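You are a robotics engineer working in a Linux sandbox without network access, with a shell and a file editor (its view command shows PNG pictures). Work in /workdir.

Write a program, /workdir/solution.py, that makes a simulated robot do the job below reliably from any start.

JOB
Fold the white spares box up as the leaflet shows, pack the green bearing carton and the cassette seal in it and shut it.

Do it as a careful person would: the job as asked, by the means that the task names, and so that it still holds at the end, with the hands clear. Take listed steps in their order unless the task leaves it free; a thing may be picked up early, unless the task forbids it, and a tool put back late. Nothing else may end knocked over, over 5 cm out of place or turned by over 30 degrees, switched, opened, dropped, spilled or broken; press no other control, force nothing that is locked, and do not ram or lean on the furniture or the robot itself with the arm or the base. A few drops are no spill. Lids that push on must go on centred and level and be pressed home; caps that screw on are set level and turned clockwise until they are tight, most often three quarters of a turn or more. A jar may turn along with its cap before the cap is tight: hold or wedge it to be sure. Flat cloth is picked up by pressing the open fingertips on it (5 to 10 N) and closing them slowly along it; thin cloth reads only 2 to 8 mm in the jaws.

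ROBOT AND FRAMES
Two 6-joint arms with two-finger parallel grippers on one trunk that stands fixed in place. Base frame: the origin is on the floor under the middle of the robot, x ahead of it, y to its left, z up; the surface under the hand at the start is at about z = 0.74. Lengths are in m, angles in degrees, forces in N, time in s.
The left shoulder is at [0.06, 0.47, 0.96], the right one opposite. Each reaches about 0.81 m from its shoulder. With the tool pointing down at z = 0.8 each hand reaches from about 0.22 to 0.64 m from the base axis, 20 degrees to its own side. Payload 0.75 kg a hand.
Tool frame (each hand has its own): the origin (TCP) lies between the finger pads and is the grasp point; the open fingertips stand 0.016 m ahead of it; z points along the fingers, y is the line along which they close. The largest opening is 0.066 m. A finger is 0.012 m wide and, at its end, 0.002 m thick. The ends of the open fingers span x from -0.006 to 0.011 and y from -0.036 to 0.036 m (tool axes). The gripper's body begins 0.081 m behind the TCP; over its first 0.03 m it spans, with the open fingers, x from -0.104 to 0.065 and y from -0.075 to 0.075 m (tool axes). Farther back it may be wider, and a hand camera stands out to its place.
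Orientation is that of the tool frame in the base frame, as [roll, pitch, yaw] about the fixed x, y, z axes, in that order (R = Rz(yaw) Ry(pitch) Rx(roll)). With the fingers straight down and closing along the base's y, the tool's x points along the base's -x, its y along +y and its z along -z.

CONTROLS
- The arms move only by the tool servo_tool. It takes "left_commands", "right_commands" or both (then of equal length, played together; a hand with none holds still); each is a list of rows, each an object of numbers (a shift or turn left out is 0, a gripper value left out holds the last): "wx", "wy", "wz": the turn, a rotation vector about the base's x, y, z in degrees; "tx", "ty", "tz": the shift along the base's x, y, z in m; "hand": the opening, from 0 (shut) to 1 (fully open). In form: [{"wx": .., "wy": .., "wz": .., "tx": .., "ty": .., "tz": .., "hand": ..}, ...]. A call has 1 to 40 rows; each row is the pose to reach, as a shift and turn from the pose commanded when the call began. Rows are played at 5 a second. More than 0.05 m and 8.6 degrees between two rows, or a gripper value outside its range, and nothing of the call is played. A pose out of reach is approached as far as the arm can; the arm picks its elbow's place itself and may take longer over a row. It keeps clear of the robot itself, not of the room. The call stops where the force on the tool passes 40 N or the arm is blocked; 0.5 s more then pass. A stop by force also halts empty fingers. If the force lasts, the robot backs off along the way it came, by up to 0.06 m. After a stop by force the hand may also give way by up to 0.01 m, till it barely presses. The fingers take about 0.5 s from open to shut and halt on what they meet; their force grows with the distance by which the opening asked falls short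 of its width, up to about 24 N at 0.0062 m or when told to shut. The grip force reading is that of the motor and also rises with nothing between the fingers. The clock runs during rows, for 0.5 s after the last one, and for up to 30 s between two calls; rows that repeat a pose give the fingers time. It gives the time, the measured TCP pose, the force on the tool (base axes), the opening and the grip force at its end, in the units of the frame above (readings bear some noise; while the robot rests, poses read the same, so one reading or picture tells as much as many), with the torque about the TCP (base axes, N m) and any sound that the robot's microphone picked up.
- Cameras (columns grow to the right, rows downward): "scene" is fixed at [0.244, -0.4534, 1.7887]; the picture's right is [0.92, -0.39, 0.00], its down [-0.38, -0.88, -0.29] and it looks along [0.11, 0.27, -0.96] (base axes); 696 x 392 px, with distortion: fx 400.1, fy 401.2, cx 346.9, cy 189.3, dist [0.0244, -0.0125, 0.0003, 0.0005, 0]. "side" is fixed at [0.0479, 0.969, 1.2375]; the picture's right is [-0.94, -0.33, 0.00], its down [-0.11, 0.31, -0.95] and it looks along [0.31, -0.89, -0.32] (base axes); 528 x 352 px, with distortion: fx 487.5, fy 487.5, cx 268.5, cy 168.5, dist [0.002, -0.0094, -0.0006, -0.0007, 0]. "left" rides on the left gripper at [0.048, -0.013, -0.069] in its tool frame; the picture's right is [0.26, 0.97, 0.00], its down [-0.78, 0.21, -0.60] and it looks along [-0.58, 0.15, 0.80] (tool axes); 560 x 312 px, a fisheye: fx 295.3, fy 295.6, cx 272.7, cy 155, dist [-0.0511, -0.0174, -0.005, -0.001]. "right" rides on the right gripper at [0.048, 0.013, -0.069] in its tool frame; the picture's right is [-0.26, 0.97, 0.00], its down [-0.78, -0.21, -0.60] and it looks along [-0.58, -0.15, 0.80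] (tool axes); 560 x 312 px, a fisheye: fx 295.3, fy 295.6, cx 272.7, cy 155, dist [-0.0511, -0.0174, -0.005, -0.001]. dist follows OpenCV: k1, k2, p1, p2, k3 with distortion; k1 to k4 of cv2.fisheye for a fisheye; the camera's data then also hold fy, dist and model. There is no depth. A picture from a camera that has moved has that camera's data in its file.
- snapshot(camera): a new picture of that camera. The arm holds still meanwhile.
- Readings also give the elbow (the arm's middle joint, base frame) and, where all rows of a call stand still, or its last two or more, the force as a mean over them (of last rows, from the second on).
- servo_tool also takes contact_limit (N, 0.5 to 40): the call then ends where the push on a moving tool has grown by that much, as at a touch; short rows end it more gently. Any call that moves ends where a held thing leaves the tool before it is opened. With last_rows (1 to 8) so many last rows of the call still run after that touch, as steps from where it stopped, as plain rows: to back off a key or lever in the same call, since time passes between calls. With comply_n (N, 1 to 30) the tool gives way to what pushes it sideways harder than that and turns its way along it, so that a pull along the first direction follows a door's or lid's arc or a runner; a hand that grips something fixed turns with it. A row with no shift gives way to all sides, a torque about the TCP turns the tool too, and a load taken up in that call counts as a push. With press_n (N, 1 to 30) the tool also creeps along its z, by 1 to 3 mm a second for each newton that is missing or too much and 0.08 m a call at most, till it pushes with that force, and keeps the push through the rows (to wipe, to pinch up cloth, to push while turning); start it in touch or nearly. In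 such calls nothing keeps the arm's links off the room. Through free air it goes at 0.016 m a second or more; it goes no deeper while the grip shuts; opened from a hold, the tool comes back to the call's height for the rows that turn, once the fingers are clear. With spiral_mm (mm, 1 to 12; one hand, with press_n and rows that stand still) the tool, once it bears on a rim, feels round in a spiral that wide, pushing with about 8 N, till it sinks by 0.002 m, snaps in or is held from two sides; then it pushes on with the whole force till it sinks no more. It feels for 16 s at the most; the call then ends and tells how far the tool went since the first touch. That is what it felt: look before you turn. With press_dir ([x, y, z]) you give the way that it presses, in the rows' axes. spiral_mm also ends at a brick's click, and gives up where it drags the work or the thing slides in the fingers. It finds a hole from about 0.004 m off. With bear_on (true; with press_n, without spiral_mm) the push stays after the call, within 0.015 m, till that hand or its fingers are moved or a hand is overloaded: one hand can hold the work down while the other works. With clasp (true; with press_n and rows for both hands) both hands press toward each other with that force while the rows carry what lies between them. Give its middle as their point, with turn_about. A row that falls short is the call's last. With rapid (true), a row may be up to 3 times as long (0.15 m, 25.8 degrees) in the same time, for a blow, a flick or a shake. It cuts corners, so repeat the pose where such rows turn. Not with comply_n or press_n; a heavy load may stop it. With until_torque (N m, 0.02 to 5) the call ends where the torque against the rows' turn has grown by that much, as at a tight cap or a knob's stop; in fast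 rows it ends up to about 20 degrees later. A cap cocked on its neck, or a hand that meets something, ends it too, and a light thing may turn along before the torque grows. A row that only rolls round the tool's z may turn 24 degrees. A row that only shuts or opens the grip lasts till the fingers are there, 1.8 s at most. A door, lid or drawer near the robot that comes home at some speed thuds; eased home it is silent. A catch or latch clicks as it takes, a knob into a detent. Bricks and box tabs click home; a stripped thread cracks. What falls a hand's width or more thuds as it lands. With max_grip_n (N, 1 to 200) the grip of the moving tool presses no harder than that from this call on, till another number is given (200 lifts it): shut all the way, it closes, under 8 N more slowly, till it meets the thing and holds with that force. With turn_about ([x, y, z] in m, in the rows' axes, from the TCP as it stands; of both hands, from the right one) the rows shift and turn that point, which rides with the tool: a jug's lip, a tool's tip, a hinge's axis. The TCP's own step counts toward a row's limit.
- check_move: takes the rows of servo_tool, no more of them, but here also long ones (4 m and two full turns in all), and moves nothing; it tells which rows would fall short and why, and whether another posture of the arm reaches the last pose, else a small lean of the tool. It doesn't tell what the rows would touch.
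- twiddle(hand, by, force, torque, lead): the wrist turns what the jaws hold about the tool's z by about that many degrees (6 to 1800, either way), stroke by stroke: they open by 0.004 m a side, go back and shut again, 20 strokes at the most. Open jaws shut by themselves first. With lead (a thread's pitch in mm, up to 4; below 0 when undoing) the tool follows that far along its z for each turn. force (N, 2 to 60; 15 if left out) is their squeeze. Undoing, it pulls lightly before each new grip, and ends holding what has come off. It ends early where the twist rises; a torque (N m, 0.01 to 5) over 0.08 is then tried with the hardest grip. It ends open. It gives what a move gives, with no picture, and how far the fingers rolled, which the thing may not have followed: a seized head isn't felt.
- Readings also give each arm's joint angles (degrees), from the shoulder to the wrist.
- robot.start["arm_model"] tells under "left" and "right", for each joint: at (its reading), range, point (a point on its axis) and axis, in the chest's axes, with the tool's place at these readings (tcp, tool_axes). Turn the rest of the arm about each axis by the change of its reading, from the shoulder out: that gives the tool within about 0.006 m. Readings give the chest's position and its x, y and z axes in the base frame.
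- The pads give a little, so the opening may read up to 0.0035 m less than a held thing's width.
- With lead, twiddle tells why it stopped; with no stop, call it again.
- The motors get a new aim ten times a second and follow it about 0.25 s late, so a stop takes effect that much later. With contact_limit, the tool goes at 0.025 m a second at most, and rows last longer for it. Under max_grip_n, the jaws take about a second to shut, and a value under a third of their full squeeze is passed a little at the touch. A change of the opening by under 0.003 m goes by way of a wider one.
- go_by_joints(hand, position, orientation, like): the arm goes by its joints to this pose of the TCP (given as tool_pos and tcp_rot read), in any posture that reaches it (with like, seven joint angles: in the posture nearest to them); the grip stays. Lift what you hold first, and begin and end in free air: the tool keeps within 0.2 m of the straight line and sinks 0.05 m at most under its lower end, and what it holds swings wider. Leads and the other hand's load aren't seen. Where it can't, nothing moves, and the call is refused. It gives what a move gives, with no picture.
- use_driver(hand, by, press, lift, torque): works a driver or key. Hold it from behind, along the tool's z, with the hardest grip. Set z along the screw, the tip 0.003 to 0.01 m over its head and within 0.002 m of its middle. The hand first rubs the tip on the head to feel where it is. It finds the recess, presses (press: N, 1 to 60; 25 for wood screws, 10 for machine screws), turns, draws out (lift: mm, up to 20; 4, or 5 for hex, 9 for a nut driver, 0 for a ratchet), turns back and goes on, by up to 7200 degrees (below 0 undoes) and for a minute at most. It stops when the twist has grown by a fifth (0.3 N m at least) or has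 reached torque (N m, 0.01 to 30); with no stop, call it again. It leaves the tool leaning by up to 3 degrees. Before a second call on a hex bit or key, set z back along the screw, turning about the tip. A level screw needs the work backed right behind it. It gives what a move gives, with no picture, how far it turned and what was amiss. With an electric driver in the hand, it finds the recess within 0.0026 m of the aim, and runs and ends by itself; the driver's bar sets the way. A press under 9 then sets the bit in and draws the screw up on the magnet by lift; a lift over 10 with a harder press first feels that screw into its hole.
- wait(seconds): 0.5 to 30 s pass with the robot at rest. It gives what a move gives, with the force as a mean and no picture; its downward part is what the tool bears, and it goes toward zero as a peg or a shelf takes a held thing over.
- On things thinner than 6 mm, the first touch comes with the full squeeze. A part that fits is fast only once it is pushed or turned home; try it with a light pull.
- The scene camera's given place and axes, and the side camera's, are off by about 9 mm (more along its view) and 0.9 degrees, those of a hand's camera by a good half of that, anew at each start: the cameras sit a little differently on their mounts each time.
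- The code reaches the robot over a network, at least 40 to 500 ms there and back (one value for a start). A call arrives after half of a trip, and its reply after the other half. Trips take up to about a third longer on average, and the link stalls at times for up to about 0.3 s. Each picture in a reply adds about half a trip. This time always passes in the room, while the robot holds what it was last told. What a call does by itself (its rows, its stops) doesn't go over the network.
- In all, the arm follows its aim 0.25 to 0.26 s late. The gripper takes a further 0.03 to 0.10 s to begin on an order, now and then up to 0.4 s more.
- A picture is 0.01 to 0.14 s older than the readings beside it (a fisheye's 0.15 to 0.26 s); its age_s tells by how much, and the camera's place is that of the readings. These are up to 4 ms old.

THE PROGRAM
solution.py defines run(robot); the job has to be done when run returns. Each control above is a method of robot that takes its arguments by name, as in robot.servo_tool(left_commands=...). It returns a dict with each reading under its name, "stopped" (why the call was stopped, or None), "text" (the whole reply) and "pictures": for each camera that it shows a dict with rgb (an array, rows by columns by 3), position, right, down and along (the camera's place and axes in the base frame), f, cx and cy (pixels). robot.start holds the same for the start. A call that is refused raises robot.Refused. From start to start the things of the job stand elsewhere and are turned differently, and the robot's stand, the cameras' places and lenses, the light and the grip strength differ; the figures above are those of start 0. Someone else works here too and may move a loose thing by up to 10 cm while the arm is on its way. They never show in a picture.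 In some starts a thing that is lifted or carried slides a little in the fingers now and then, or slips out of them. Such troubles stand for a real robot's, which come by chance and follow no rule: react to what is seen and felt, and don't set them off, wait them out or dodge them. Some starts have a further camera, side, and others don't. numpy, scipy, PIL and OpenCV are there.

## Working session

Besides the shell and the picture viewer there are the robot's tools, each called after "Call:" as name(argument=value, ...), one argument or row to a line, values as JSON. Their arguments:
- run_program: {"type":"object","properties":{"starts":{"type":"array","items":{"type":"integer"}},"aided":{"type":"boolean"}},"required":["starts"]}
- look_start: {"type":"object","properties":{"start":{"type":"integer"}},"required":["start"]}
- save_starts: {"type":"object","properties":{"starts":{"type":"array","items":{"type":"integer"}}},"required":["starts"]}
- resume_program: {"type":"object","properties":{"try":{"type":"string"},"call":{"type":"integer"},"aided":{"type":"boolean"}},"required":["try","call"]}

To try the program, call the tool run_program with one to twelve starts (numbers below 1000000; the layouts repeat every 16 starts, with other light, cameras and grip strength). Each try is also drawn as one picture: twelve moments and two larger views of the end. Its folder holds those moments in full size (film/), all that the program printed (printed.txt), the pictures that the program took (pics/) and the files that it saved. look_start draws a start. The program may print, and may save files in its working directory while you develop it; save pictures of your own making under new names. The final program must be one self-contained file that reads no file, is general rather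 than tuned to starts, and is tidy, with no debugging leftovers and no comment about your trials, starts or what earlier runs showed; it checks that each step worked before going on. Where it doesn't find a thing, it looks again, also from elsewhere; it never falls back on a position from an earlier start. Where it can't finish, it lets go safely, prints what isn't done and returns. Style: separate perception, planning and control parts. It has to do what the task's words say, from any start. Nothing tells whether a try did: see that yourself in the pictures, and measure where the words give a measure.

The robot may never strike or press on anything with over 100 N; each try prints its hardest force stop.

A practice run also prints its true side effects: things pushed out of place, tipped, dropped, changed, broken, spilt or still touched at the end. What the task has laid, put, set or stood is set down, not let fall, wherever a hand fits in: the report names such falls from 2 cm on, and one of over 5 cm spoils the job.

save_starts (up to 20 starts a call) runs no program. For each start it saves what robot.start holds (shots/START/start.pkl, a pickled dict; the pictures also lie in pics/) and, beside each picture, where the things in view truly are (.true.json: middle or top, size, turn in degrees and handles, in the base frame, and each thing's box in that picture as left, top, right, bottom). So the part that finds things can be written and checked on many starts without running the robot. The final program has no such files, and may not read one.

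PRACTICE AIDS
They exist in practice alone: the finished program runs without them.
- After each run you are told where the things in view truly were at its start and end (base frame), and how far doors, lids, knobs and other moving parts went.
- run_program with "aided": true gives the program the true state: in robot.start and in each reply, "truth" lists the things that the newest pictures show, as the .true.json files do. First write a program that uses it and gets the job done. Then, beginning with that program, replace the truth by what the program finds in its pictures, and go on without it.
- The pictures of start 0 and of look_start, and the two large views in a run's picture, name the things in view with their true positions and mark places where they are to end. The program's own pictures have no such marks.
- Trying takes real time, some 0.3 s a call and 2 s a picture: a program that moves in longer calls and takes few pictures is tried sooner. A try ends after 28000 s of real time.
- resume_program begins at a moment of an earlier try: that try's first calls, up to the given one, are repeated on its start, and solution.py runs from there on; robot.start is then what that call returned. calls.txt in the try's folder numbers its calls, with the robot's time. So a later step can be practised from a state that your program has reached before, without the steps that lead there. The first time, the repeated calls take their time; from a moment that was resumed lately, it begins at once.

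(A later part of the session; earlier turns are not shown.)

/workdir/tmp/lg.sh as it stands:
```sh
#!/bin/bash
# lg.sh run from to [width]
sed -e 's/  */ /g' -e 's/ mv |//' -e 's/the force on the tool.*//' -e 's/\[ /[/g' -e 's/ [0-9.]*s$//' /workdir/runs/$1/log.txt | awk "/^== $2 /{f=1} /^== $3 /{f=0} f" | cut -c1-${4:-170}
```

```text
truly, at the start (base frame, m): white spares box middle [0.476, -0.252, 0.741], turned 171.0 degrees; green bearing carton middle [0.411, 0.088, 0.754], turned -12.0 degrees; white spares box inside top [0.475, -0.254, 0.743], turned 171.0 degrees; cassette seal middle [0.436, 0.181, 0.752], turned 165.0 degrees; white spares box right side middle [0.356, -0.233, 0.741], turned to 0.0 degrees (shut 90.0, open 0.0); white spares box right front ear middle [0.377, -0.107, 0.741], turned to -0.0 degrees (shut 90.0, open 0.0); white spares box right back ear middle [0.335, -0.357, 0.741], turned to 0.0 degrees (shut 90.0, open 0.0); white spares box front wall middle [0.496, -0.127, 0.741], turned to -0.0 degrees (shut 90.0, open 0.0); white spares box back wall middle [0.455, -0.378, 0.741], turned to -0.0 degrees (shut 90.0, open 0.0); white spares box wall top middle [0.501, -0.099, 0.741], turned to -0.0 degrees (shut 90.0, open 0.0); white spares box inner wall middle [0.506, -0.072, 0.741], turned to 0.0 degrees (shut 90.0, open 0.0); white spares box left side middle [0.596, -0.272, 0.741], turned to 0.0 degrees (shut 90.0, open 0.0); white spares box right lid wing middle [0.325, -0.483, 0.741], turned to 0.0 degrees (shut 90.0, open 0.0); blue order tray middle [0.423, 0.134, 0.746], turned -15.0 degrees; white spares box left front ear middle [0.616, -0.147, 0.741], turned to -0.0 degrees (shut 90.0, open 0.0); white spares box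 left back ear middle [0.575, -0.397, 0.741], turned to 0.0 degrees (shut 90.0, open 0.0)
truly, at the end (base frame, m): white spares box middle [0.351, -0.116, 0.741], turned -161.0 degrees; green bearing carton middle [0.371, -0.128, 0.753], turned -56.0 degrees; white spares box inside top [0.351, -0.117, 0.743], turned -161.0 degrees; cassette seal middle [0.315, -0.073, 0.751], turned 132.0 degrees; teal t-shirt middle [0.422, 0.453, 0.794], its own corners (two of the hem, then the upper outer ends) [[0.483, 0.459, 0.746], [0.471, 0.485, 0.745], [0.503, 0.453, 0.758], [0.461, 0.548, 0.783]], the middle of its top edge [0.403, 0.502, 0.848], 10% lying open; grey laundry tote middle [0.53, 0.44, 0.782], turned -180.0 degrees; white spares box right back ear middle [0.317, -0.231, 0.767], turned to 89.4 degrees (shut 90.0, open 0.0); white spares box back wall middle [0.384, -0.213, 0.767], turned to 87.6 degrees (shut 90.0, open 0.0); red t-shirt middle [0.64, 0.431, 0.796], its own corners (two of the hem, then the upper outer ends) [[0.701, 0.368, 0.745], [0.694, 0.416, 0.746], [0.643, 0.55, 0.745], [0.735, 0.431, 0.745]], the middle of its top edge [0.634, 0.499, 0.817], 12% lying open
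truly, parts that move: white spares box right side turns from 90 (shut) to 0 (open) degrees: 0 at the start, 0 to 145.2 on the way, 89.6 at the end; white spares box right front ear turns from 90 (shut) to 0 (open) degrees: -0 at the start, -20.9 to 127.5 on the way, 89.6 at the end; white spares box right back ear turns from 90 (shut) to 0 (open) degrees: 0 at the start, -21.3 to 141.2 on the way, 89.4 at the end; white spares box front wall turns from 90 (shut) to 0 (open) degrees: -0 at the start, -1.3 to 90.9 on the way, 89.4 at the end; white spares box back wall turns from 90 (shut) to 0 (open) degrees: -0 at the start, -0.5 to 90.5 on the way, 87.6 at the end; white spares box wall top turns from 90 (shut) to 0 (open) degrees: -0 at the start, -0.1 to 96.4 on the way, 89.7 at the end; white spares box inner wall turns from 90 (shut) to 0 (open) degrees: 0 at the start, 0 to 109.4 on the way, 89.5 at the end; white spares box left side turns from 90 (shut) to 0 (open) degrees: 0 at the start, 0 to 144.4 on the way, 89.6 at the end
The box is folded, packed and shut.
END call 537 t 1483.9 {'front': 90, 'rim': 86, 'inner': 93, 'back': 88, 'lid': 91, 'flap': 60, 'far': 89, 'ffe': 90, 'fbe': 85, 'fw'

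start 6009: the program ran to its end; ended at 1533 s after 543 calls; force stops 0; side effects: none; picture: runs/066_start6009/film.png
truly, at the start (base frame, m): white spares box middle [0.45, -0.102, 0.741], turned 170.0 degrees; green bearing carton middle [0.541, 0.289, 0.754], turned 96.0 degrees; white spares box inside top [0.45, -0.104, 0.743], turned 170.0 degrees; cassette seal middle [0.445, 0.284, 0.752], turned -87.0 degrees; white spares box right side middle [0.331, -0.08, 0.741], turned to 0.0 degrees (shut 90.0, open 0.0); white spares box right back ear middle [0.308, -0.204, 0.741], turned to 0.0 degrees (shut 90.0, open 0.0); white spares box right front ear middle [0.354, 0.045, 0.741], turned to -0.0 degrees (shut 90.0, open 0.0); white spares box back wall middle [0.427, -0.227, 0.741], turned to -0.0 degrees (shut 90.0, open 0.0); white spares box front wall middle [0.473, 0.022, 0.741], turned to -0.0 degrees (shut 90.0, open 0.0); white spares box wall top middle [0.478, 0.05, 0.741], turned to -0.0 degrees (shut 90.0, open 0.0); white spares box inner wall middle [0.483, 0.078, 0.741], turned to 0.0 degrees (shut 90.0, open 0.0); white spares box right lid wing middle [0.295, -0.33, 0.741], turned to 0.0 degrees (shut 90.0, open 0.0); white spares box left side middle [0.57, -0.124, 0.741], turned to 0.0 degrees (shut 90.0, open 0.0); white spares box lid middle [0.405, -0.346, 0.741], turned to 0.0 degrees (shut 90.0, open 0.0); white spares box left back ear middle [0.547, -0.248, 0.741], turned to 0.0 degrees (shut 90.0, open 0.0); blue order tray middle [0.493, 0.287, 0.746], turned 93.0 degrees
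truly, at the end (base frame, m): white spares box middle [0.34, -0.119, 0.741], turned -161.0 degrees; green bearing carton middle [0.365, -0.117, 0.753], turned 49.0 degrees; white spares box inside top [0.341, -0.121, 0.743], turned -161.0 degrees; cassette seal middle [0.306, -0.079, 0.751], turned -103.0 degrees; teal t-shirt middle [0.473, 0.602, 0.794], its own corners (two of the hem, then the upper outer ends) [[0.533, 0.609, 0.746], [0.522, 0.635, 0.745], [0.554, 0.603, 0.758], [0.511, 0.698, 0.783]], the middle of its top edge [0.453, 0.652, 0.848], 10% lying open; grey laundry tote middle [0.58, 0.59, 0.782], turned 180.0 degrees; white spares box right back ear middle [0.307, -0.234, 0.767], turned to 89.4 degrees (shut 90.0, open 0.0); white spares box back wall middle [0.374, -0.216, 0.767], turned to 87.6 degrees (shut 90.0, open 0.0); blue order tray middle [0.493, 0.286, 0.746], turned 93.0 degrees
truly, parts that move: white spares box right side turns from 90 (shut) to 0 (open) degrees: 0 at the start, 0 to 143.3 on the way, 89.6 at the end; white spares box right back ear turns from 90 (shut) to 0 (open) degrees: 0 at the start, -16 to 137.1 on the way, 89.4 at the end; white spares box right front ear turns from 90 (shut) to 0 (open) degrees: -0 at the start, -15.4 to 123.5 on the way, 89.6 at the end; white spares box back wall turns from 90 (shut) to 0 (open) degrees: -0 at the start, -1.5 to 90.5 on the way, 87.6 at the end; white spares box front wall turns from 90 (shut) to 0 (open) degrees: -0 at the start, -1.5 to 91.8 on the way, 89.4 at the end; white spares box wall top turns from 90 (shut) to 0 (open) degrees: -0 at the start, -0.2 to 85.8 on the way, 84.8 at the end; white spares box inner wall turns from 90 (shut) to 0 (open) degrees: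 0 at the start, 0 to 116.7 on the way, 94.4 at the end; white spares box right lid wing turns from 90 (shut) to 0 (open) degrees: 0 at the start, 0 to 144.9 on the way, 87.9 at the end
The box is folded, packed and shut.
END call 543 t 1532.5 {'front': 90, 'rim': 86, 'inner': 93, 'back': 93, 'lid': 86, 'flap': 82, 'far': 89, 'ffe': 90, 'fbe': 84, 'fw'

start 7008: the program ran to its end; ended at 1824 s after 642 calls; force stops 0; side effects: none; picture: runs/066_start7008/film.png
truly, at the start (base frame, m): white spares box middle [0.514, -0.236, 0.741], turned 172.0 degrees; green bearing carton middle [0.369, 0.178, 0.754], turned -149.0 degrees; white spares box inside top [0.514, -0.237, 0.743], turned 172.0 degrees; cassette seal middle [0.414, 0.093, 0.752], turned 28.0 degrees; blue order tray middle [0.392, 0.135, 0.746], turned -152.0 degrees; white spares box right front ear middle [0.411, -0.093, 0.741], turned to -0.0 degrees (shut 90.0, open 0.0); white spares box inner wall middle [0.539, -0.054, 0.741], turned to 0.0 degrees (shut 90.0, open 0.0); white spares box right side middle [0.393, -0.219, 0.741], turned to 0.0 degrees (shut 90.0, open 0.0); white spares box wall top middle [0.535, -0.082, 0.741], turned to -0.0 degrees (shut 90.0, open 0.0); white spares box front wall middle [0.531, -0.11, 0.741], turned to -0.0 degrees (shut 90.0, open 0.0); white spares box right back ear middle [0.376, -0.344, 0.741], turned to 0.0 degrees (shut 90.0, open 0.0); teal t-shirt middle [0.422, 0.453, 0.794], its own corners (two of the hem, then the upper outer ends) [[0.483, 0.459, 0.746], [0.471, 0.485, 0.745], [0.503, 0.453, 0.758], [0.461, 0.548, 0.783]], the middle of its top edge [0.403, 0.502, 0.848], 10% lying open; white spares box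 back wall middle [0.497, -0.361, 0.741], turned to -0.0 degrees (shut 90.0, open 0.0); white spares box left front ear middle [0.652, -0.126, 0.741], turned to -0.0 degrees (shut 90.0, open 0.0)
truly, at the end (base frame, m): white spares box middle [0.338, -0.131, 0.741], turned -160.0 degrees; green bearing carton middle [0.362, -0.138, 0.753], turned 126.0 degrees; white spares box inside top [0.338, -0.132, 0.743], turned -160.0 degrees; cassette seal middle [0.303, -0.089, 0.751], turned 5.0 degrees; teal t-shirt middle [0.422, 0.453, 0.794], its own corners (two of the hem, then the upper outer ends) [[0.483, 0.459, 0.746], [0.471, 0.485, 0.745], [0.503, 0.453, 0.758], [0.461, 0.548, 0.783]], the middle of its top edge [0.403, 0.502, 0.848], 10% lying open; grey laundry tote middle [0.53, 0.44, 0.782], turned -180.0 degrees; white spares box right back ear middle [0.306, -0.246, 0.767], turned to 89.7 degrees (shut 90.0, open 0.0); white spares box back wall middle [0.372, -0.227, 0.767], turned to 87.6 degrees (shut 90.0, open 0.0); red t-shirt middle [0.64, 0.431, 0.796], its own corners (two of the hem, then the upper outer ends) [[0.701, 0.368, 0.745], [0.694, 0.416, 0.746], [0.643, 0.55, 0.745], [0.735, 0.431, 0.745]], the middle of its top edge [0.634, 0.499, 0.817], 12% lying open
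truly, parts that move: white spares box right front ear turns from 90 (shut) to 0 (open) degrees: -0 at the start, -18.2 to 128.3 on the way, 89.6 at the end; white spares box inner wall turns from 90 (shut) to 0 (open) degrees: 0 at the start, 0 to 120.7 on the way, 98.3 at the end; white spares box right side turns from 90 (shut) to 0 (open) degrees: 0 at the start, 0 to 144.2 on the way, 89.6 at the end; white spares box wall top turns from 90 (shut) to 0 (open) degrees: -0 at the start, -0.2 to 81.8 on the way, 80.8 at the end; white spares box front wall turns from 90 (shut) to 0 (open) degrees: -0 at the start, -1 to 91.3 on the way, 89.5 at the end; white spares box right back ear turns from 90 (shut) to 0 (open) degrees: 0 at the start, -18.6 to 141 on the way, 89.7 at the end; white spares box back wall turns from 90 (shut) to 0 (open) degrees: -0 at the start, -0.6 to 90.5 on the way, 87.6 at the end; white spares box left front ear turns from 90 (shut) to 0 (open) degrees: -0 at the start, -15.6 to 127.7 on the way, 89.6 at the end
setback: stopped in row 3 (left hand): the held thing left the tool; the commanded pose is now the measured on
The box is folded, packed and shut.
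END call 642 t None {'front': 90, 'rim': 86, 'inner': 93, 'back': 87, 'lid': 94, 'flap': 85, 'far': 89, 'ffe': 90, 'fbe': 83, 'fw'

start 77: the program ran to its end; ended at 1849 s after 633 calls; force stops 0; side effects: none; picture: runs/066_start77/film.png
truly, at the start (base frame, m): white spares box middle [0.493, -0.195, 0.741], turned -162.0 degrees; green bearing carton middle [0.456, 0.095, 0.754], turned -37.0 degrees; white spares box inside top [0.494, -0.197, 0.743], turned -162.0 degrees; cassette seal middle [0.518, 0.168, 0.752], turned 140.0 degrees; white spares box right side middle [0.377, -0.233, 0.741], turned to 0.0 degrees (shut 90.0, open 0.0); white spares box inner wall middle [0.437, -0.021, 0.741], turned to 0.0 degrees (shut 90.0, open 0.0); blue order tray middle [0.487, 0.131, 0.746], turned -40.0 degrees; white spares box wall top middle [0.445, -0.048, 0.741], turned to -0.0 degrees (shut 90.0, open 0.0); white spares box right back ear middle [0.416, -0.353, 0.741], turned to 0.0 degrees (shut 90.0, open 0.0); white spares box right front ear middle [0.338, -0.111, 0.741], turned to -0.0 degrees (shut 90.0, open 0.0); white spares box front wall middle [0.454, -0.075, 0.741], turned to -0.0 degrees (shut 90.0, open 0.0); white spares box back wall middle [0.532, -0.316, 0.741], turned to -0.0 degrees (shut 90.0, open 0.0); white spares box left front ear middle [0.57, -0.037, 0.741], turned to -0.0 degrees (shut 90.0, open 0.0); white spares box right lid wing middle [0.464, -0.469, 0.741], turned to 0.0 degrees (shut 90.0, open 0.0); white spares box left side middle [0.609, -0.158, 0.741], turned to 0.0 degrees (shut 90.0, open 0.0); white spares box lid middle [0.569, -0.432, 0.741], turned to 0.0 degrees (shut 90.0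, open 0.0)
truly, at the end (base frame, m): white spares box middle [0.395, -0.1, 0.741], turned -163.0 degrees; green bearing carton middle [0.417, -0.115, 0.753], turned 32.0 degrees; white spares box inside top [0.396, -0.102, 0.743], turned -163.0 degrees; cassette seal middle [0.36, -0.059, 0.751], turned 97.0 degrees; teal t-shirt middle [0.523, 0.452, 0.794], its own corners (two of the hem, then the upper outer ends) [[0.583, 0.459, 0.746], [0.572, 0.485, 0.745], [0.604, 0.453, 0.758], [0.561, 0.548, 0.783]], the middle of its top edge [0.503, 0.502, 0.848], 10% lying open; white spares box right back ear middle [0.358, -0.215, 0.767], turned to 89.5 degrees (shut 90.0, open 0.0); grey laundry tote middle [0.63, 0.44, 0.782], turned 180.0 degrees
truly, parts that move: white spares box right side turns from 90 (shut) to 0 (open) degrees: 0 at the start, 0 to 144 on the way, 89.6 at the end; white spares box inner wall turns from 90 (shut) to 0 (open) degrees: 0 at the start, 0 to 111.2 on the way, 93.8 at the end; white spares box wall top turns from 90 (shut) to 0 (open) degrees: -0 at the start, -0.2 to 85.9 on the way, 85.4 at the end; white spares box right back ear turns from 90 (shut) to 0 (open) degrees: 0 at the start, -18.3 to 136.5 on the way, 89.5 at the end; white spares box right front ear turns from 90 (shut) to 0 (open) degrees: -0 at the start, -17.9 to 122.6 on the way, 89.6 at the end; white spares box front wall turns from 90 (shut) to 0 (open) degrees: -0 at the start, -1.1 to 91.7 on the way, 89.4 at the end; white spares box back wall turns from 90 (shut) to 0 (open) degrees: -0 at the start, -2.3 to 90.5 on the way, 87.6 at the end; white spares box left front ear turns from 90 (shut) to 0 (open) degrees: -0 at the start, -22.4 to 128.1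 on the way, 89.6 at the end
setback: stopped in row 7 (right hand): the held thing left the tool; the commanded pose is now the measured o
The box is folded, packed and shut.
END call 633 t 1848.8 {'front': 90, 'rim': 86, 'inner': 93, 'back': 87, 'lid': 91, 'flap': 66, 'far': 89, 'ffe': 90, 'fbe': 84, 'fw'
```

```bash
cd /workdir/tmp; ./lg.sh 066_start79 14 99 230 | grep -v "by scene"
```

```text
== 14 fold in the flap: call 478 t=1399.80
 pin left room 5 tilt 22 to -109 br 34 tip [-13. 26. 5.] other:5(b26) joints:6(b0) (0.3s)
 481 est s0.70/323 l0.82/68 box [356.4 -126.9 20.2] err [2.4 2.1 1.2] lid=14~1.6T8
 484 l [-10 24 7] e[2.3 -2.4 1.9] F[-1 -2 18] w0 [354 -129 741 19 0]
 488 est s0.70/328 r0.97/120 box [356.1 -125.2 20.1] err [3.1 1.8 1.1] flap=-8~2.0T0
 492 r [-29 -166 239] e[0.9 -0.5 -0.1] F[4 7 1] w36 back=56 flap=56 lid=12 [353 -125 741 19 0]
 497 est s0.69/344 box [355.6 -121.7 20.3] err [2.6 2.3 1.3] back=35~2.6(0.69)T36 lid=10~2.9(0.68)T8 flap=56~3.8(0.94)T56
 499 est s0.68/346 r0.90/229 box [355.4 -121.6 20.2] err [2.4 2.4 1.2] back=33~2.1(0.76)T36 lid=12~2.6(0.75)T8 flap=55~1.3(0.98)T56
 502 est s0.67/363 r0.97/70 box [355.4 -121.6 20.2] err [2.4 2.4 1.2] back=34~2.0(0.73)T36 lid=13~2.6(0.72)T8 flap=54~1.8(0.97)T56
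== 15 pack the bearing carton: call 503 t=1497.10
 505 bearing carton by left: True q0.66 [0.6115 0.3051 -1. ] true ([0.61, 0.301, 0.754], 177.0)
 packing left room 3 tilt 35 to -21 br -21 tip [393. 310. 9.] [20. -26. 8.] joints:3(b0) table:56(b3) (0.2s)
 508 est s0.66/368 l0.00/0 box [355.4 -121.7 20.2] err [2.4 2.3 1.2]
 508 bearing carton by left: True q0.64 [0.6085 0.3043 -1. ] true ([0.61, 0.301, 0.754], 177.0)
 510 l [391 308 10] e[0.8 -2.2 0.8] F[-8 3 2] w56 back=36 lid=8 [353 -124 741 19 0]
 511 l [388 312 36] e[-1.5 1.6 -2.8] F[8 -3 -7] w56 [353 -124 741 19 0]
 512 l [19 -26 70] e[-1.2 -0.8 -4. ] F[-8 14 0] w56 [353 -124 741 19 0]
 514 est s0.66/297 l0.79/63 box [355.3 -121.5 20.2] err [2.3 2.5 1.2]
 515 l [19 -27 8] e[-1.1 -0.8 -0.9] F[-4 7 6] w66 [353 -124 741 19 0]
 517 bearing carton by left: True q0.47 [0.3868 -0.1553 -1. ] true ([0.378, -0.14, 0.753], 109.0)
 520 est s0.66/367 box [355.6 -122. 20.2] err [2.6 2. 1.2] lid=13~2.6T8
== 16 pack the cassette seal: call 521 t=1543.10
 523 cassette seal by left: True q0.86 [0.6032 0.2108 0. ] true ([0.601, 0.205, 0.752], -6.0)
 526 est s0.68/356 l0.00/0 box [355.7 -122.1 20.2] err [2.7 1.9 1.2] lid=14~2.6T8
 526 cassette seal by left: True q0.78 [0.6022 0.2095 0. ] true ([0.601, 0.205, 0.752], -6.0)
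 530 l [346 222 5] e[-3.5 -0.1 -2.5] F[-10 5 4] w51 [353 -124 741 19 0]
 531 l [349 220 41] e[-0.6 -2. 3.6] F[1 -2 -6] w51 [353 -124 741 19 0]
 532 l [-20 41 73] e[-1.7 -1.1 -0.4] F[-6 13 0] w51 [353 -124 741 19 0]
 534 est s0.66/307 l0.88/50 box [355.8 -122.1 20.2] err [2.8 1.9 1.2] lid=14~2.4T8
 535 l [-17 45 6] e[1.5 2.3 -0.8] F[-5 12 11] w66 [353 -126 741 19 0]
 537 cassette seal by left: True q0.95 [0.3197 -0.085 0. ] true ([0.317, -0.087, 0.751], -51.0)
 539 est s0.67/356 box [355.5 -123.7 20.4] err [2.5 2.3 0.4] lid=14~2.8T8
== 17 shut the lid: call 540 t=1588.50
 lid_swing right room 1 tilt 46 to 90 br 180 tip [-0. -202. 22.] table:1(b8) joints:26(b0) (0.0s)
 front_stop left room 1 tilt 24 to -90 br 0 tip [0. 132. 30.] flap:1(b4) joints:13(b0) (0.0s)
 543 est s0.67/335 l0.76/62 box [355.3 -123.7 20.4] err [2.3 2.3 0.4] back=31~2.3T36
 lid_swing right room 0 tilt 46 to 90 br 180 tip [-0. -202. 22.] table:0(b8) joints:26(b0) (0.0s)
 545 l [-1 132 31] e[-0.7 -0.9 0.6] F[-4 5 2] w60 [354 -128 741 20 0]
 549 est s0.50/329 r0.94/87 box [359.7 -122.9 21.9] err [1.7 3.1 -0.1] back=13~1.2T2 lid=5~2.4T12 flap=54~0.0T70
 choose lid_swing right failed -31
 option 12 [-31. 27. 28.] worst q [1. 61. 78. 47. 70. -49.] tip [25. -212. -9.] table:-31(b3) joints:16(b0)
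 option 15 [-31. 29. 28.] worst q [1. 60. 80. 47. 70. 130.] tip [25. -212. -9.] table:-31(b8) joints:17(b0)
setback: the right hand finds no posture with enough room
 550 l [0 131 29] e[0.2 -1.1 -0.2] F[-4 8 3] w66 back=2 flap=70 lid=12 [359 -129 741 22 0]
 552 r [-11 -218 71] e[-0.3 0.1 -2.1] F[-1 0 3] w66 [359 -129 741 22 0]
 557 est s0.72/359 box [361.2 -126.5 22.1] err [2.2 2.5 0.1] back=37~2.0(0.75)T2 lid=9~2.9(0.77)T12 flap=66~3.7(0.79)T70 nw=103~1.1T88
 559 est s0.74/352 r0.50/176 box [361.2 -126.5 22.1] err [2.2 2.5 0.1] back=37~1.9(0.58)T2 lid=7~2.8(0.58)T12 flap=68~3.1(0.42)T70 fw=96~0.6T91 nw=102~0.8T88
 561 est s0.74/352 r0.27/62 box [361.2 -126.5 22.1] err [2.2 2.5 0.1] back=38~1.3(0.66)T2 lid=5~1.6(0.76)T12 flap=70~1.0(0.60)T70 fw=96~0.5T91 nw=102~0.7T88
 lid_swing right room 4 tilt 46 to 90 br -0 tip [-0. -200. 25.] table:4(b3) joints:24(b0) (0.0s)
 565 est s0.66/335 l0.71/62 box [361.1 -126.3 22.2] err [2.1 2.7 0.2] back=38~1.3T2 flap=54~0.1T70 nw=102~0.7T88
 568 l [0 133 30] e[0.2 0.4 -0.4] F[-3 6 4] w60 [359 -129 741 22 0]
 571 est s0.63/308 r0.38/13 box [361.2 -125.9 22.4] err [2.2 3.1 0.4] back=38~1.3T-0 flap=54~0.1T109 fw=97~0.7T91 nw=102~0.7T88
 lid_swing right room 4 tilt 46 to 90 br 180 tip [-0. -200. 26.] table:4(b8) joints:25(b0) (0.0s)
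 578 r [-11 -81 43] e[-11.4 7.6 -13.6] F[6 1 -5] w52 back=0 lid=2 [358 -132 741 20 0]
 tuck left room 5 tilt 16 to -90 br 0 tip [-0. 50. 205.] joints:5(b0) block7:54(b5) (0.1s)
 584 est s0.71/82 l0.52/98 box [360.6 -129.2 21.1] err [2.6 2.8 1.1] back=89~0.9T0 lid=39~1.0(0.38)T2 fw=97~0.8T91 nw=102~0.9T88
 choose tuck left failed -68
 option 0 [22. 21. 5. 24. 22. -68. -68.] worst q [-62. 68. 0. -4. 94. -82.] tip [-0. 11. 251.] joints:-18(b0) other:116(b0)
 option 1 [20. 20. 12. 23. 20. -68. -68.] worst q [-59. 69. 0. -14. 95. -82.] tip [-0. 11. 251.] joints:-18(b0) other:118(b0)
setback: the left hand finds no posture with enough room
 585 l [-1 55 202] e[0. 1. -3.3] F[8 -13 -1] w66 [358 -132 741 20 0]
 587 r [1 -85 54] e[-0.9 -1.7 -1.3] F[-6 -2 3] w66 [358 -132 741 20 0]
 592 est s0.63/354 box [360.3 -129.2 20.8] err [2.3 2.8 0.8] back=34~2.1(0.56)T0 lid=5~3.8(0.57)T2 flap=56~6.0(0.00)T52 fw=98~1.1T91 nw=102~1.2T88
 594 est s0.60/368 r0.78/222 box [360.4 -129.3 20.8] err [2.4 2.7 0.8] back=35~2.0(0.43)T0 lid=6~2.6(0.43)T2 flap=1~6.0(0.00)T52 fw=98~0.8T91 nw=102~0.9T88
 596 est s0.55/372 r0.20/97 box [360.4 -129.4 20.8] err [2.4 2.6 0.8] back=12~1.6(0.33)T0 lid=6~2.5(0.29)T2 flap=-0~6.0(0.00)T52 fw=98~0.6T91 nw=96~1.0T88
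 choose lid_swing right failed -34
 option 15 [-34. 29. 28.] worst q [-0. 60. 82. 48. 69. 129.] tip [25. -212. -12.] table:-34(b8) joints:17(b0)
 option 12 [-34. 28. 29.] worst q [0. 61. 80. 47. 69. -50.] tip [25. -212. -12.] table:-34(b3) joints:16(b0)
setback: the right hand finds no posture with enough room
 598 est s0.61/368 box [360.4 -129.2 20.9] err [2.4 2.8 0.9] back=34~2.1(0.53)T0 lid=4~3.9(0.53)T2 flap=56~6.0(0.00)T52 fw=98~1.1T91 nw=98~1.1T88
 600 est s0.43/372 r0.85/244 box [360.4 -129.3 20.9] err [2.4 2.7 0.9] back=10~1.8(0.28)T0 lid=3~2.8(0.19)T2 flap=23~6.0(0.00)T52 fw=98~0.8T91 nw=98~0.8T88
 602 est s0.61/368 r0.35/48 box [360.5 -129.4 20.9] err [2.5 2.6 0.9] back=34~2.0(0.46)T0 lid=4~3.7(0.47)T2 flap=15~6.0(0.00)T52 fw=98~0.7T91 nw=99~0.7T88
 lid_swing right room -2 tilt 46 to 90 br -0 tip [-0. -203. 19.] table:-2(b3) joints:24(b0) (0.0s)
 front_stop left room -0 tilt 24 to -90 br 0 tip [-0. 132. 30.] flap:-0(b15) joints:14(b0) (0.0s)
 606 est s0.62/352 l0.73/62 box [360.2 -129.2 20.9] err [2.2 2.8 0.9] back=34~1.9T0 flap=15~0.1T52 nw=99~0.7T88
 lid_swing right room -3 tilt 46 to 90 br -0 tip [-0. -204. 18.] table:-3(b3) joints:24(b0) (0.0s)
 609 l [-1 132 33] e[-0.5 -1. 2.7] F[-3 6 3] w60 flap=52 [358 -133 741 20 0]
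 612 est s0.74/318 r0.44/16 box [361.7 -127.5 21.7] err [1.7 3.5 0.7] back=34~1.8T-0 lid=0~3.0T10 flap=15~0.1T58 fw=98~0.7T91 nw=99~0.7T88
 lid_swing right room -4 tilt 46 to 90 br -180 tip [-0. -204. 18.] table:-4(b8) joints:24(b0) (0.0s)
 ! 613 stopped in row 3 (right hand): the arm was blocked (hand on something outside); []
setback: stopped in row 3 (right hand): the arm was blocked (hand on something outside); the commanded pose is now the measured one
 614 l [2 134 31] e[0.6 1.2 -0.5] F[-1 3 0] w65 flap=58 inner=94 lid=10 rim=85 [361 -131 742 21 0]
 616 r [-6 -285 26] e[-0.4 -0.2 -0.2] F[-4 1 2] w66 [361 -131 741 21 0]
 620 est s0.75/353 box [363.2 -128.1 21.2] err [2.2 2.9 0.2] back=35~2.0(0.82)T5 lid=9~3.0(0.84)T8 flap=59~3.9(0.81)T58 fw=98~1.0T91 nw=99~1.0T88
 622 est s0.77/353 r0.51/244 box [363.3 -128.3 21.2] err [2.3 2.7 0.2] back=35~1.9(0.59)T5 lid=7~2.7(0.60)T8 flap=63~2.7(0.32)T58 fw=98~0.8T91 nw=99~0.8T88
 624 est s0.78/352 r0.34/61 box [363.3 -128.3 21.2] err [2.3 2.7 0.2] back=36~1.2(0.74)T5 lid=4~1.5(0.83)T8 flap=66~1.1(0.62)T58 fw=98~0.6T91 nw=99~0.6T88
 lid_swing right room 1 tilt 46 to 90 br 180 tip [-0. -201. 23.] table:1(b8) joints:25(b0) (0.0s)
 front_stop left room 2 tilt 24 to -90 br 0 tip [-0. 132. 30.] flap:2(b4) joints:14(b0) (0.0s)
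 628 est s0.67/350 l0.69/64 box [363.1 -128.1 21.3] err [2.1 2.9 0.3] back=37~1.2T5 nw=99~0.6T88
 lid_swing right room 1 tilt 46 to 90 br -180 tip [-0. -201. 23.] table:1(b8) joints:25(b0) (0.0s)
 630 l [-1 131 32] e[-0.6 -1.9 1.6] F[-4 8 6] w60 back=4 [362 -133 742 21 0]
 634 est s0.70/319 r0.08/26 box [364.3 -130.9 21.4] err [2.3 3.1 0.4] back=37~1.3T4 fw=98~0.7T91 nw=99~0.7T88
 lid_swing right room 1 tilt 46 to 90 br -0 tip [-0. -201. 23.] table:1(b3) joints:24(b0) (0.0s)
 641 r [-16 -79 32] e[-16.3 9.8 -24.9] F[5 2 -4] w52 back=0 lid=2 rim=84 [362 -135 741 20 0]
 tuck left room 5 tilt 15 to -90 br 180 tip [-0. 54. 199.] joints:5(b0) other:112(b5) (0.1s)
 648 est s0.55/149 l0.79/84 box [363.7 -131.9 21. ] err [1.7 3.1 1. ] back=111~1.0T0 lid=66~1.1(0.39)T2 fw=98~0.8T91 nw=99~0.8T88
 651 l [-1 63 151] e[-0.8 0.7 -6. ] F[-2 3 1] w58 | r [-2 -88 47] e[-3.6 -0.1 -9.7] F[2 1 -6] w52 [362 -135 741 20 0]
 652 l [-2 65 144] e[-1.8 0.3 -2.3] F[9 -15 -1] w58 | r [-2 -88 47] e[-3.3 -0. -9.4] F[3 0 -5] w52 [362 -135 741 20 0]
 653 l [0 74 118] e[-0.4 1.3 -0.9] F[9 -14 -1] w56 | r [-1 -88 48] e[-2.6 0.1 -8.6] F[3 0 -5] w52 [362 -135 741 20 0]
 654 l [-2 71 103] e[-1.6 -1.6 1.5] F[8 -13 -2] w49 | r [-1 -79 50] e[-3. 8.6 -6.5] F[3 0 -4] w52 [362 -135 741 20 0]
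 655 l [-3 67 93] e[-2.7 -2.2 2.3] F[6 -10 -4] w42 | r [-2 -73 52] e[-3.5 14.2 -4.6] F[2 -1 -4] w52 [362 -135 741 20 0]
 656 l [-2 69 81] e[-1.8 -2.6 2.3] F[7 -8 -4] w42 | r [-2 -73 53] e[-3.3 14.2 -4.3] F[2 0 -4] w52 [362 -135 741 20 0]
 657 l [-3 72 67] e[-2.9 -2.6 0.6] F[1 -1 5] w43 | r [-2 -73 53] e[-3.2 14.3 -4. ] F[2 0 -4] w52 [362 -135 741 20 0]
 658 l [-1 82 65] e[-0.7 2.1 -3.6] F[-3 5 2] w47 | r [-2 -86 50] e[-3.2 1.9 -6.9] F[2 1 -4] w52 [361 -133 741 21 0]
 659 l [-1 90 56] e[-0.6 3.6 -4.6] F[8 -11 -4] w60 | r [-1 -86 50] e[-3. 1.8 -6.7] F[0 0 -3] w52 [361 -133 741 21 0]
 660 l [-1 91 39] e[-0.6 3.4 -4.9] F[1 -2 3] w60 | r [-1 -86 50] e[-2.7 1.7 -6.5] F[1 0 -4] w52 [361 -133 741 21 0]
 662 l [4 104 18] e[3.5 16.7 -26.1] F[-2 2 2] w60 [361 -133 741 21 0]
 668 est s0.68/278 box [362.8 -130.7 20.8] err [1.8 2.3 -0.2] back=73~2.1(0.50)T0 lid=98~3.3(0.49)T3 flap=31~9.6(0.94)T58 fw=98~2.2T91 nw=99~2.2T88
 670 est s0.68/282 r0.77/167 box [362.8 -130.6 20.9] err [1.8 2.4 -0.1] back=94~1.0(0.60)T0 lid=84~1.1(0.60)T3 flap=79~1.7(0.83)T58 fw=98~2.2T91 nw=99~2.2T88
The box is folded, packed and shut.
END call 671 t 1991.5 {'front': 89, 'rim': 86, 'inner': 93, 'back': 94, 'lid': 84, 'flap': 79, 'far': 89, 'ffe': 90, 'fbe': 86, 'fw': 98, 'near': 89, 'nfe': 90, 'nbe': 84, 'nw': 99}
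```

```bash
cd /workdir/tmp; for d in ../runs/066_start*; do echo $(basename $d) $(grep "^==" $d/log.txt | sed 's/== \([0-9]*\).*call \([0-9]*\).*/\1 \2/' | awk 'NR>1{printf "%s:%d ", k, $2-p} {k=$1;p=$2}'); done; grep -n -B4 -A6 "^setback" ../runs/066_start3082/log.txt ../runs/066_start7008/log.txt ../runs/066_start77/log.txt | sed -e 's/  */ /g' -e 's/..\/runs\/066_start//' -e 's/log.txt//' | cut -c1-190
```

```text
066_start1029 0:57 1:48 2:15 3:14 4:32 5:23 6:22 7:21 8:25 9:71 10:26 11:23 12:36 13:33 14:27 15:18 16:19
066_start2056 0:101 1:42 2:14 3:15 4:31 5:22 6:21 7:33 8:24 9:45 10:25 11:22 12:34 13:36 14:24 15:17 16:17
066_start3082 0:49 1:44 2:28 3:16 4:32 5:19 6:24 7:23 8:25 9:74 10:24 11:27 12:38 13:38 14:24 15:18 16:19
066_start4108 0:81 1:27 2:14 3:14 4:29 5:20 6:23 7:19 8:22 9:45 10:27 11:23 12:39 13:31 14:48 15:34 16:17
066_start5003 0:54 1:25 2:14 3:14 4:33 5:19 6:24 7:19 8:23 9:67 10:27 11:22 12:41 13:34 14:27 15:18 16:17
066_start6009 0:60 1:27 2:14 3:14 4:38 5:23 6:27 7:23 8:35 9:42 10:30 11:25 12:33 13:32 14:22 15:18 16:19
066_start67 0:51 1:41 2:15 3:16 4:33 5:26 6:23 7:23 8:27 9:40 10:27 11:25 12:33 13:32 14:49 15:31 16:17
066_start70 0:87 1:25 2:14 3:15 4:34 5:24 6:25 7:22 8:26 9:46 10:24 11:24 12:33 13:35 14:46 15:18 16:17
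066_start7008 0:77 1:41 2:14 3:15 4:33 5:24 6:23 7:24 8:27 9:83 10:27 11:26 12:34 13:55 14:22 15:45 16:17
066_start77 0:93 1:46 2:35 3:14 4:31 5:20 6:23 7:22 8:35 9:45 10:53 11:23 12:33 13:32 14:26 15:19 16:19
066_start78 0:94 1:27 2:17 3:15 4:33 5:20 6:23 7:20 8:23 9:42 10:24 11:27 12:37 13:32 14:22 15:18 16:18
066_start79 0:68 1:26 2:30 3:14 4:35 5:20 6:24 7:22 8:25 9:46 10:53 11:25 12:36 13:36 14:25 15:18 16:19
3082/-157- 400 est s0.84/339 r0.02/209 box [ 376.3 -133.2 3.8] err [ 3.3 -1.2 -0.2] back=34~1.4(0.47)T35 lid=12~1.7(0.44)T18 flap=14~1.6(0.83)T-0 1.6s
3082/-158- 402 est s0.75/339 r0.12/69 box [ 376.3 -133.1 3.8] err [ 3.3 -1.1 -0.2] back=35~1.6(0.45)T35 lid=11~1.7(0.42)T18 flap=13~1.7(0.79)T-0 1.4s
3082/-159-== 12 fold in the far wing: call 403 t=1163.20
3082/-160- 406 est s0.88/243 r0.77/56 box [356.7 -53. 9.2] err [ 3.7 -1. -0.8] back=32~1.7T27 flap=13~1.8T-0 0.5s
3082/:161:setback: the box is not where it was
3082/-162- 408 est s0.92/340 box [356.5 -52.7 9.2] err [ 3.5 -0.7 -0.8] flap=-6~2.8T-0 0.2s
3082/-163- side_grip right room 4 tilt 3 to -180 br -90 tip [102. -20. 70.] joints:4(b0) far:6(b3) (0.0s)
3082/-164- 411 est s0.88/255 r0.89/82 box [356.6 -52.5 9.2] err [ 3.6 -0.5 -0.8] 0.2s
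3082/-165- 417 mv | r [ 96 -22 16] e[-1.8 -2. -3.5] F[14 14 0] w2 back=27 lid=15 [351 -52 745 10 2]
3082/-166- 418 mv | r [ 86 -121 18] e[-0.7 -1.4 -2. ] F[9 8 0] w2 [362 -127 745 -4 2]
3082/-167- 419 mv | r [ 97 -23 18] e[-0.9 -3.2 -1.6] F[ 5 4 -6] w30 [362 -127 741 -4 0]
--
7008/-207- packing left room 4 tilt 40 to 12 br 12 tip [140. 287. 10.] [ 21. -25. 9.] joints:4(b0) inner:8(b25) (0.2s)
7008/-208- 566 mv | l [141 285 9] e[ 1.1 -1.5 -0.9] F[-3 4 4] w55 [343 -137 741 20 0]
7008/-209- 567 mv | l [141 289 37] e[ 0.7 2.3 -2.3] F[ 3 -6 -6] w57 [343 -137 741 20 0]
7008/-210- ! 568 stopped in row 3 (left hand): the held thing left the tool; the commanded pose i []
7008/:211:setback: stopped in row 3 (left hand): the held thing left the tool; the commanded pose is now the measured one
7008/-212- 570 est s0.83/369 box [ 340.6 -136.1 20.4] err [-2.4 0.9 0.4] lid=13~2.3T19 fw=97~1.4T91 0.1s
7008/-213- 570 bearing carton by scene: True q0.68 [ 0.3714 0.1874 32. ] true ([0.37, 0.18, 0.754], -147.0)
7008/-214- 572 bearing carton by left: True q0.70 [ 0.3687 0.1827 33. ] true ([0.37, 0.18, 0.754], -147.0)
7008/-215- packing left room 4 tilt 40 to 13 br 13 tip [143. 290. 10.] [ 21. -25. 9.] joints:4(b0) inner:8(b25) (0.2s)
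7008/-216- 575 est s0.85/369 l0.00/0 box [ 340.5 -136.2 20.4] err [-2.5 0.8 0.4] lid=13~2.1T19 0.1s
7008/-217- 575 bearing carton by left: True q0.60 [ 0.3732 0.1844 32. ] true ([0.37, 0.18, 0.754], -147.0)
--
77/-51- 156 est s0.94/326 r0.98/60 box [ 462.8 -227.8 -17. ] err [-1.2 0.2 -0. ] far=14~1.1(0.98) near=24~1.2(0.78)T27 0.2s
77/-52-== 2 raise the far side: call 157 t=443.90
77/-53- 160 est s0.86/203 r1.00/73 box [ 462.4 -227.9 -17. ] err [-1.6 0.1 0. ] 0.1s
77/-54- ! 164 stopped in row 7 (right hand): the held thing left the tool; the commanded pose []
77/:55:setback: stopped in row 7 (right hand): the held thing left the tool; the commanded pose is now the measured one
77/-56- 165 mv | r [122 -39 4] e[-0.4 -0.6 0.2] F[-6 -2 0] w61 [467 -228 741 -17 0]
77/-57- 168 est s0.96/326 box [ 464.9 -227.7 -16.7] err [-2.1 0.3 0.3] far=13~6.2(0.97) ffe=0~2.5(0.89) fbe=-0~2.4(0.90)T0 0.2s
77/-58- 170 est s0.94/326 r0.98/87 box [ 465.1 -227.5 -16.7] err [-1.9 0.5 0.3] far=16~1.2(0.97) ffe=0~2.5(0.90) fbe=-0~1.5(0.89)T0 0.2s
77/-59- 172 est s0.92/326 r0.96/144 box [ 465.2 -227.2 -16.7] err [-1.8 0.8 0.3] far=17~1.8(0.98) ffe=0~2.5(0.89) fbe=-1~1.5(0.95)T0 0.1s
77/-60- 176 est s0.86/203 r1.00/74 box [ 465.4 -227.3 -16.7] err [-1.6 0.7 0.3] 0.1s
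77/-61- 182 mv | r [122 -40 3] e[-2.4 -0.1 -1. ] F[-12 -3 7] w48 far=19 [470 -228 741 -17 0]
```

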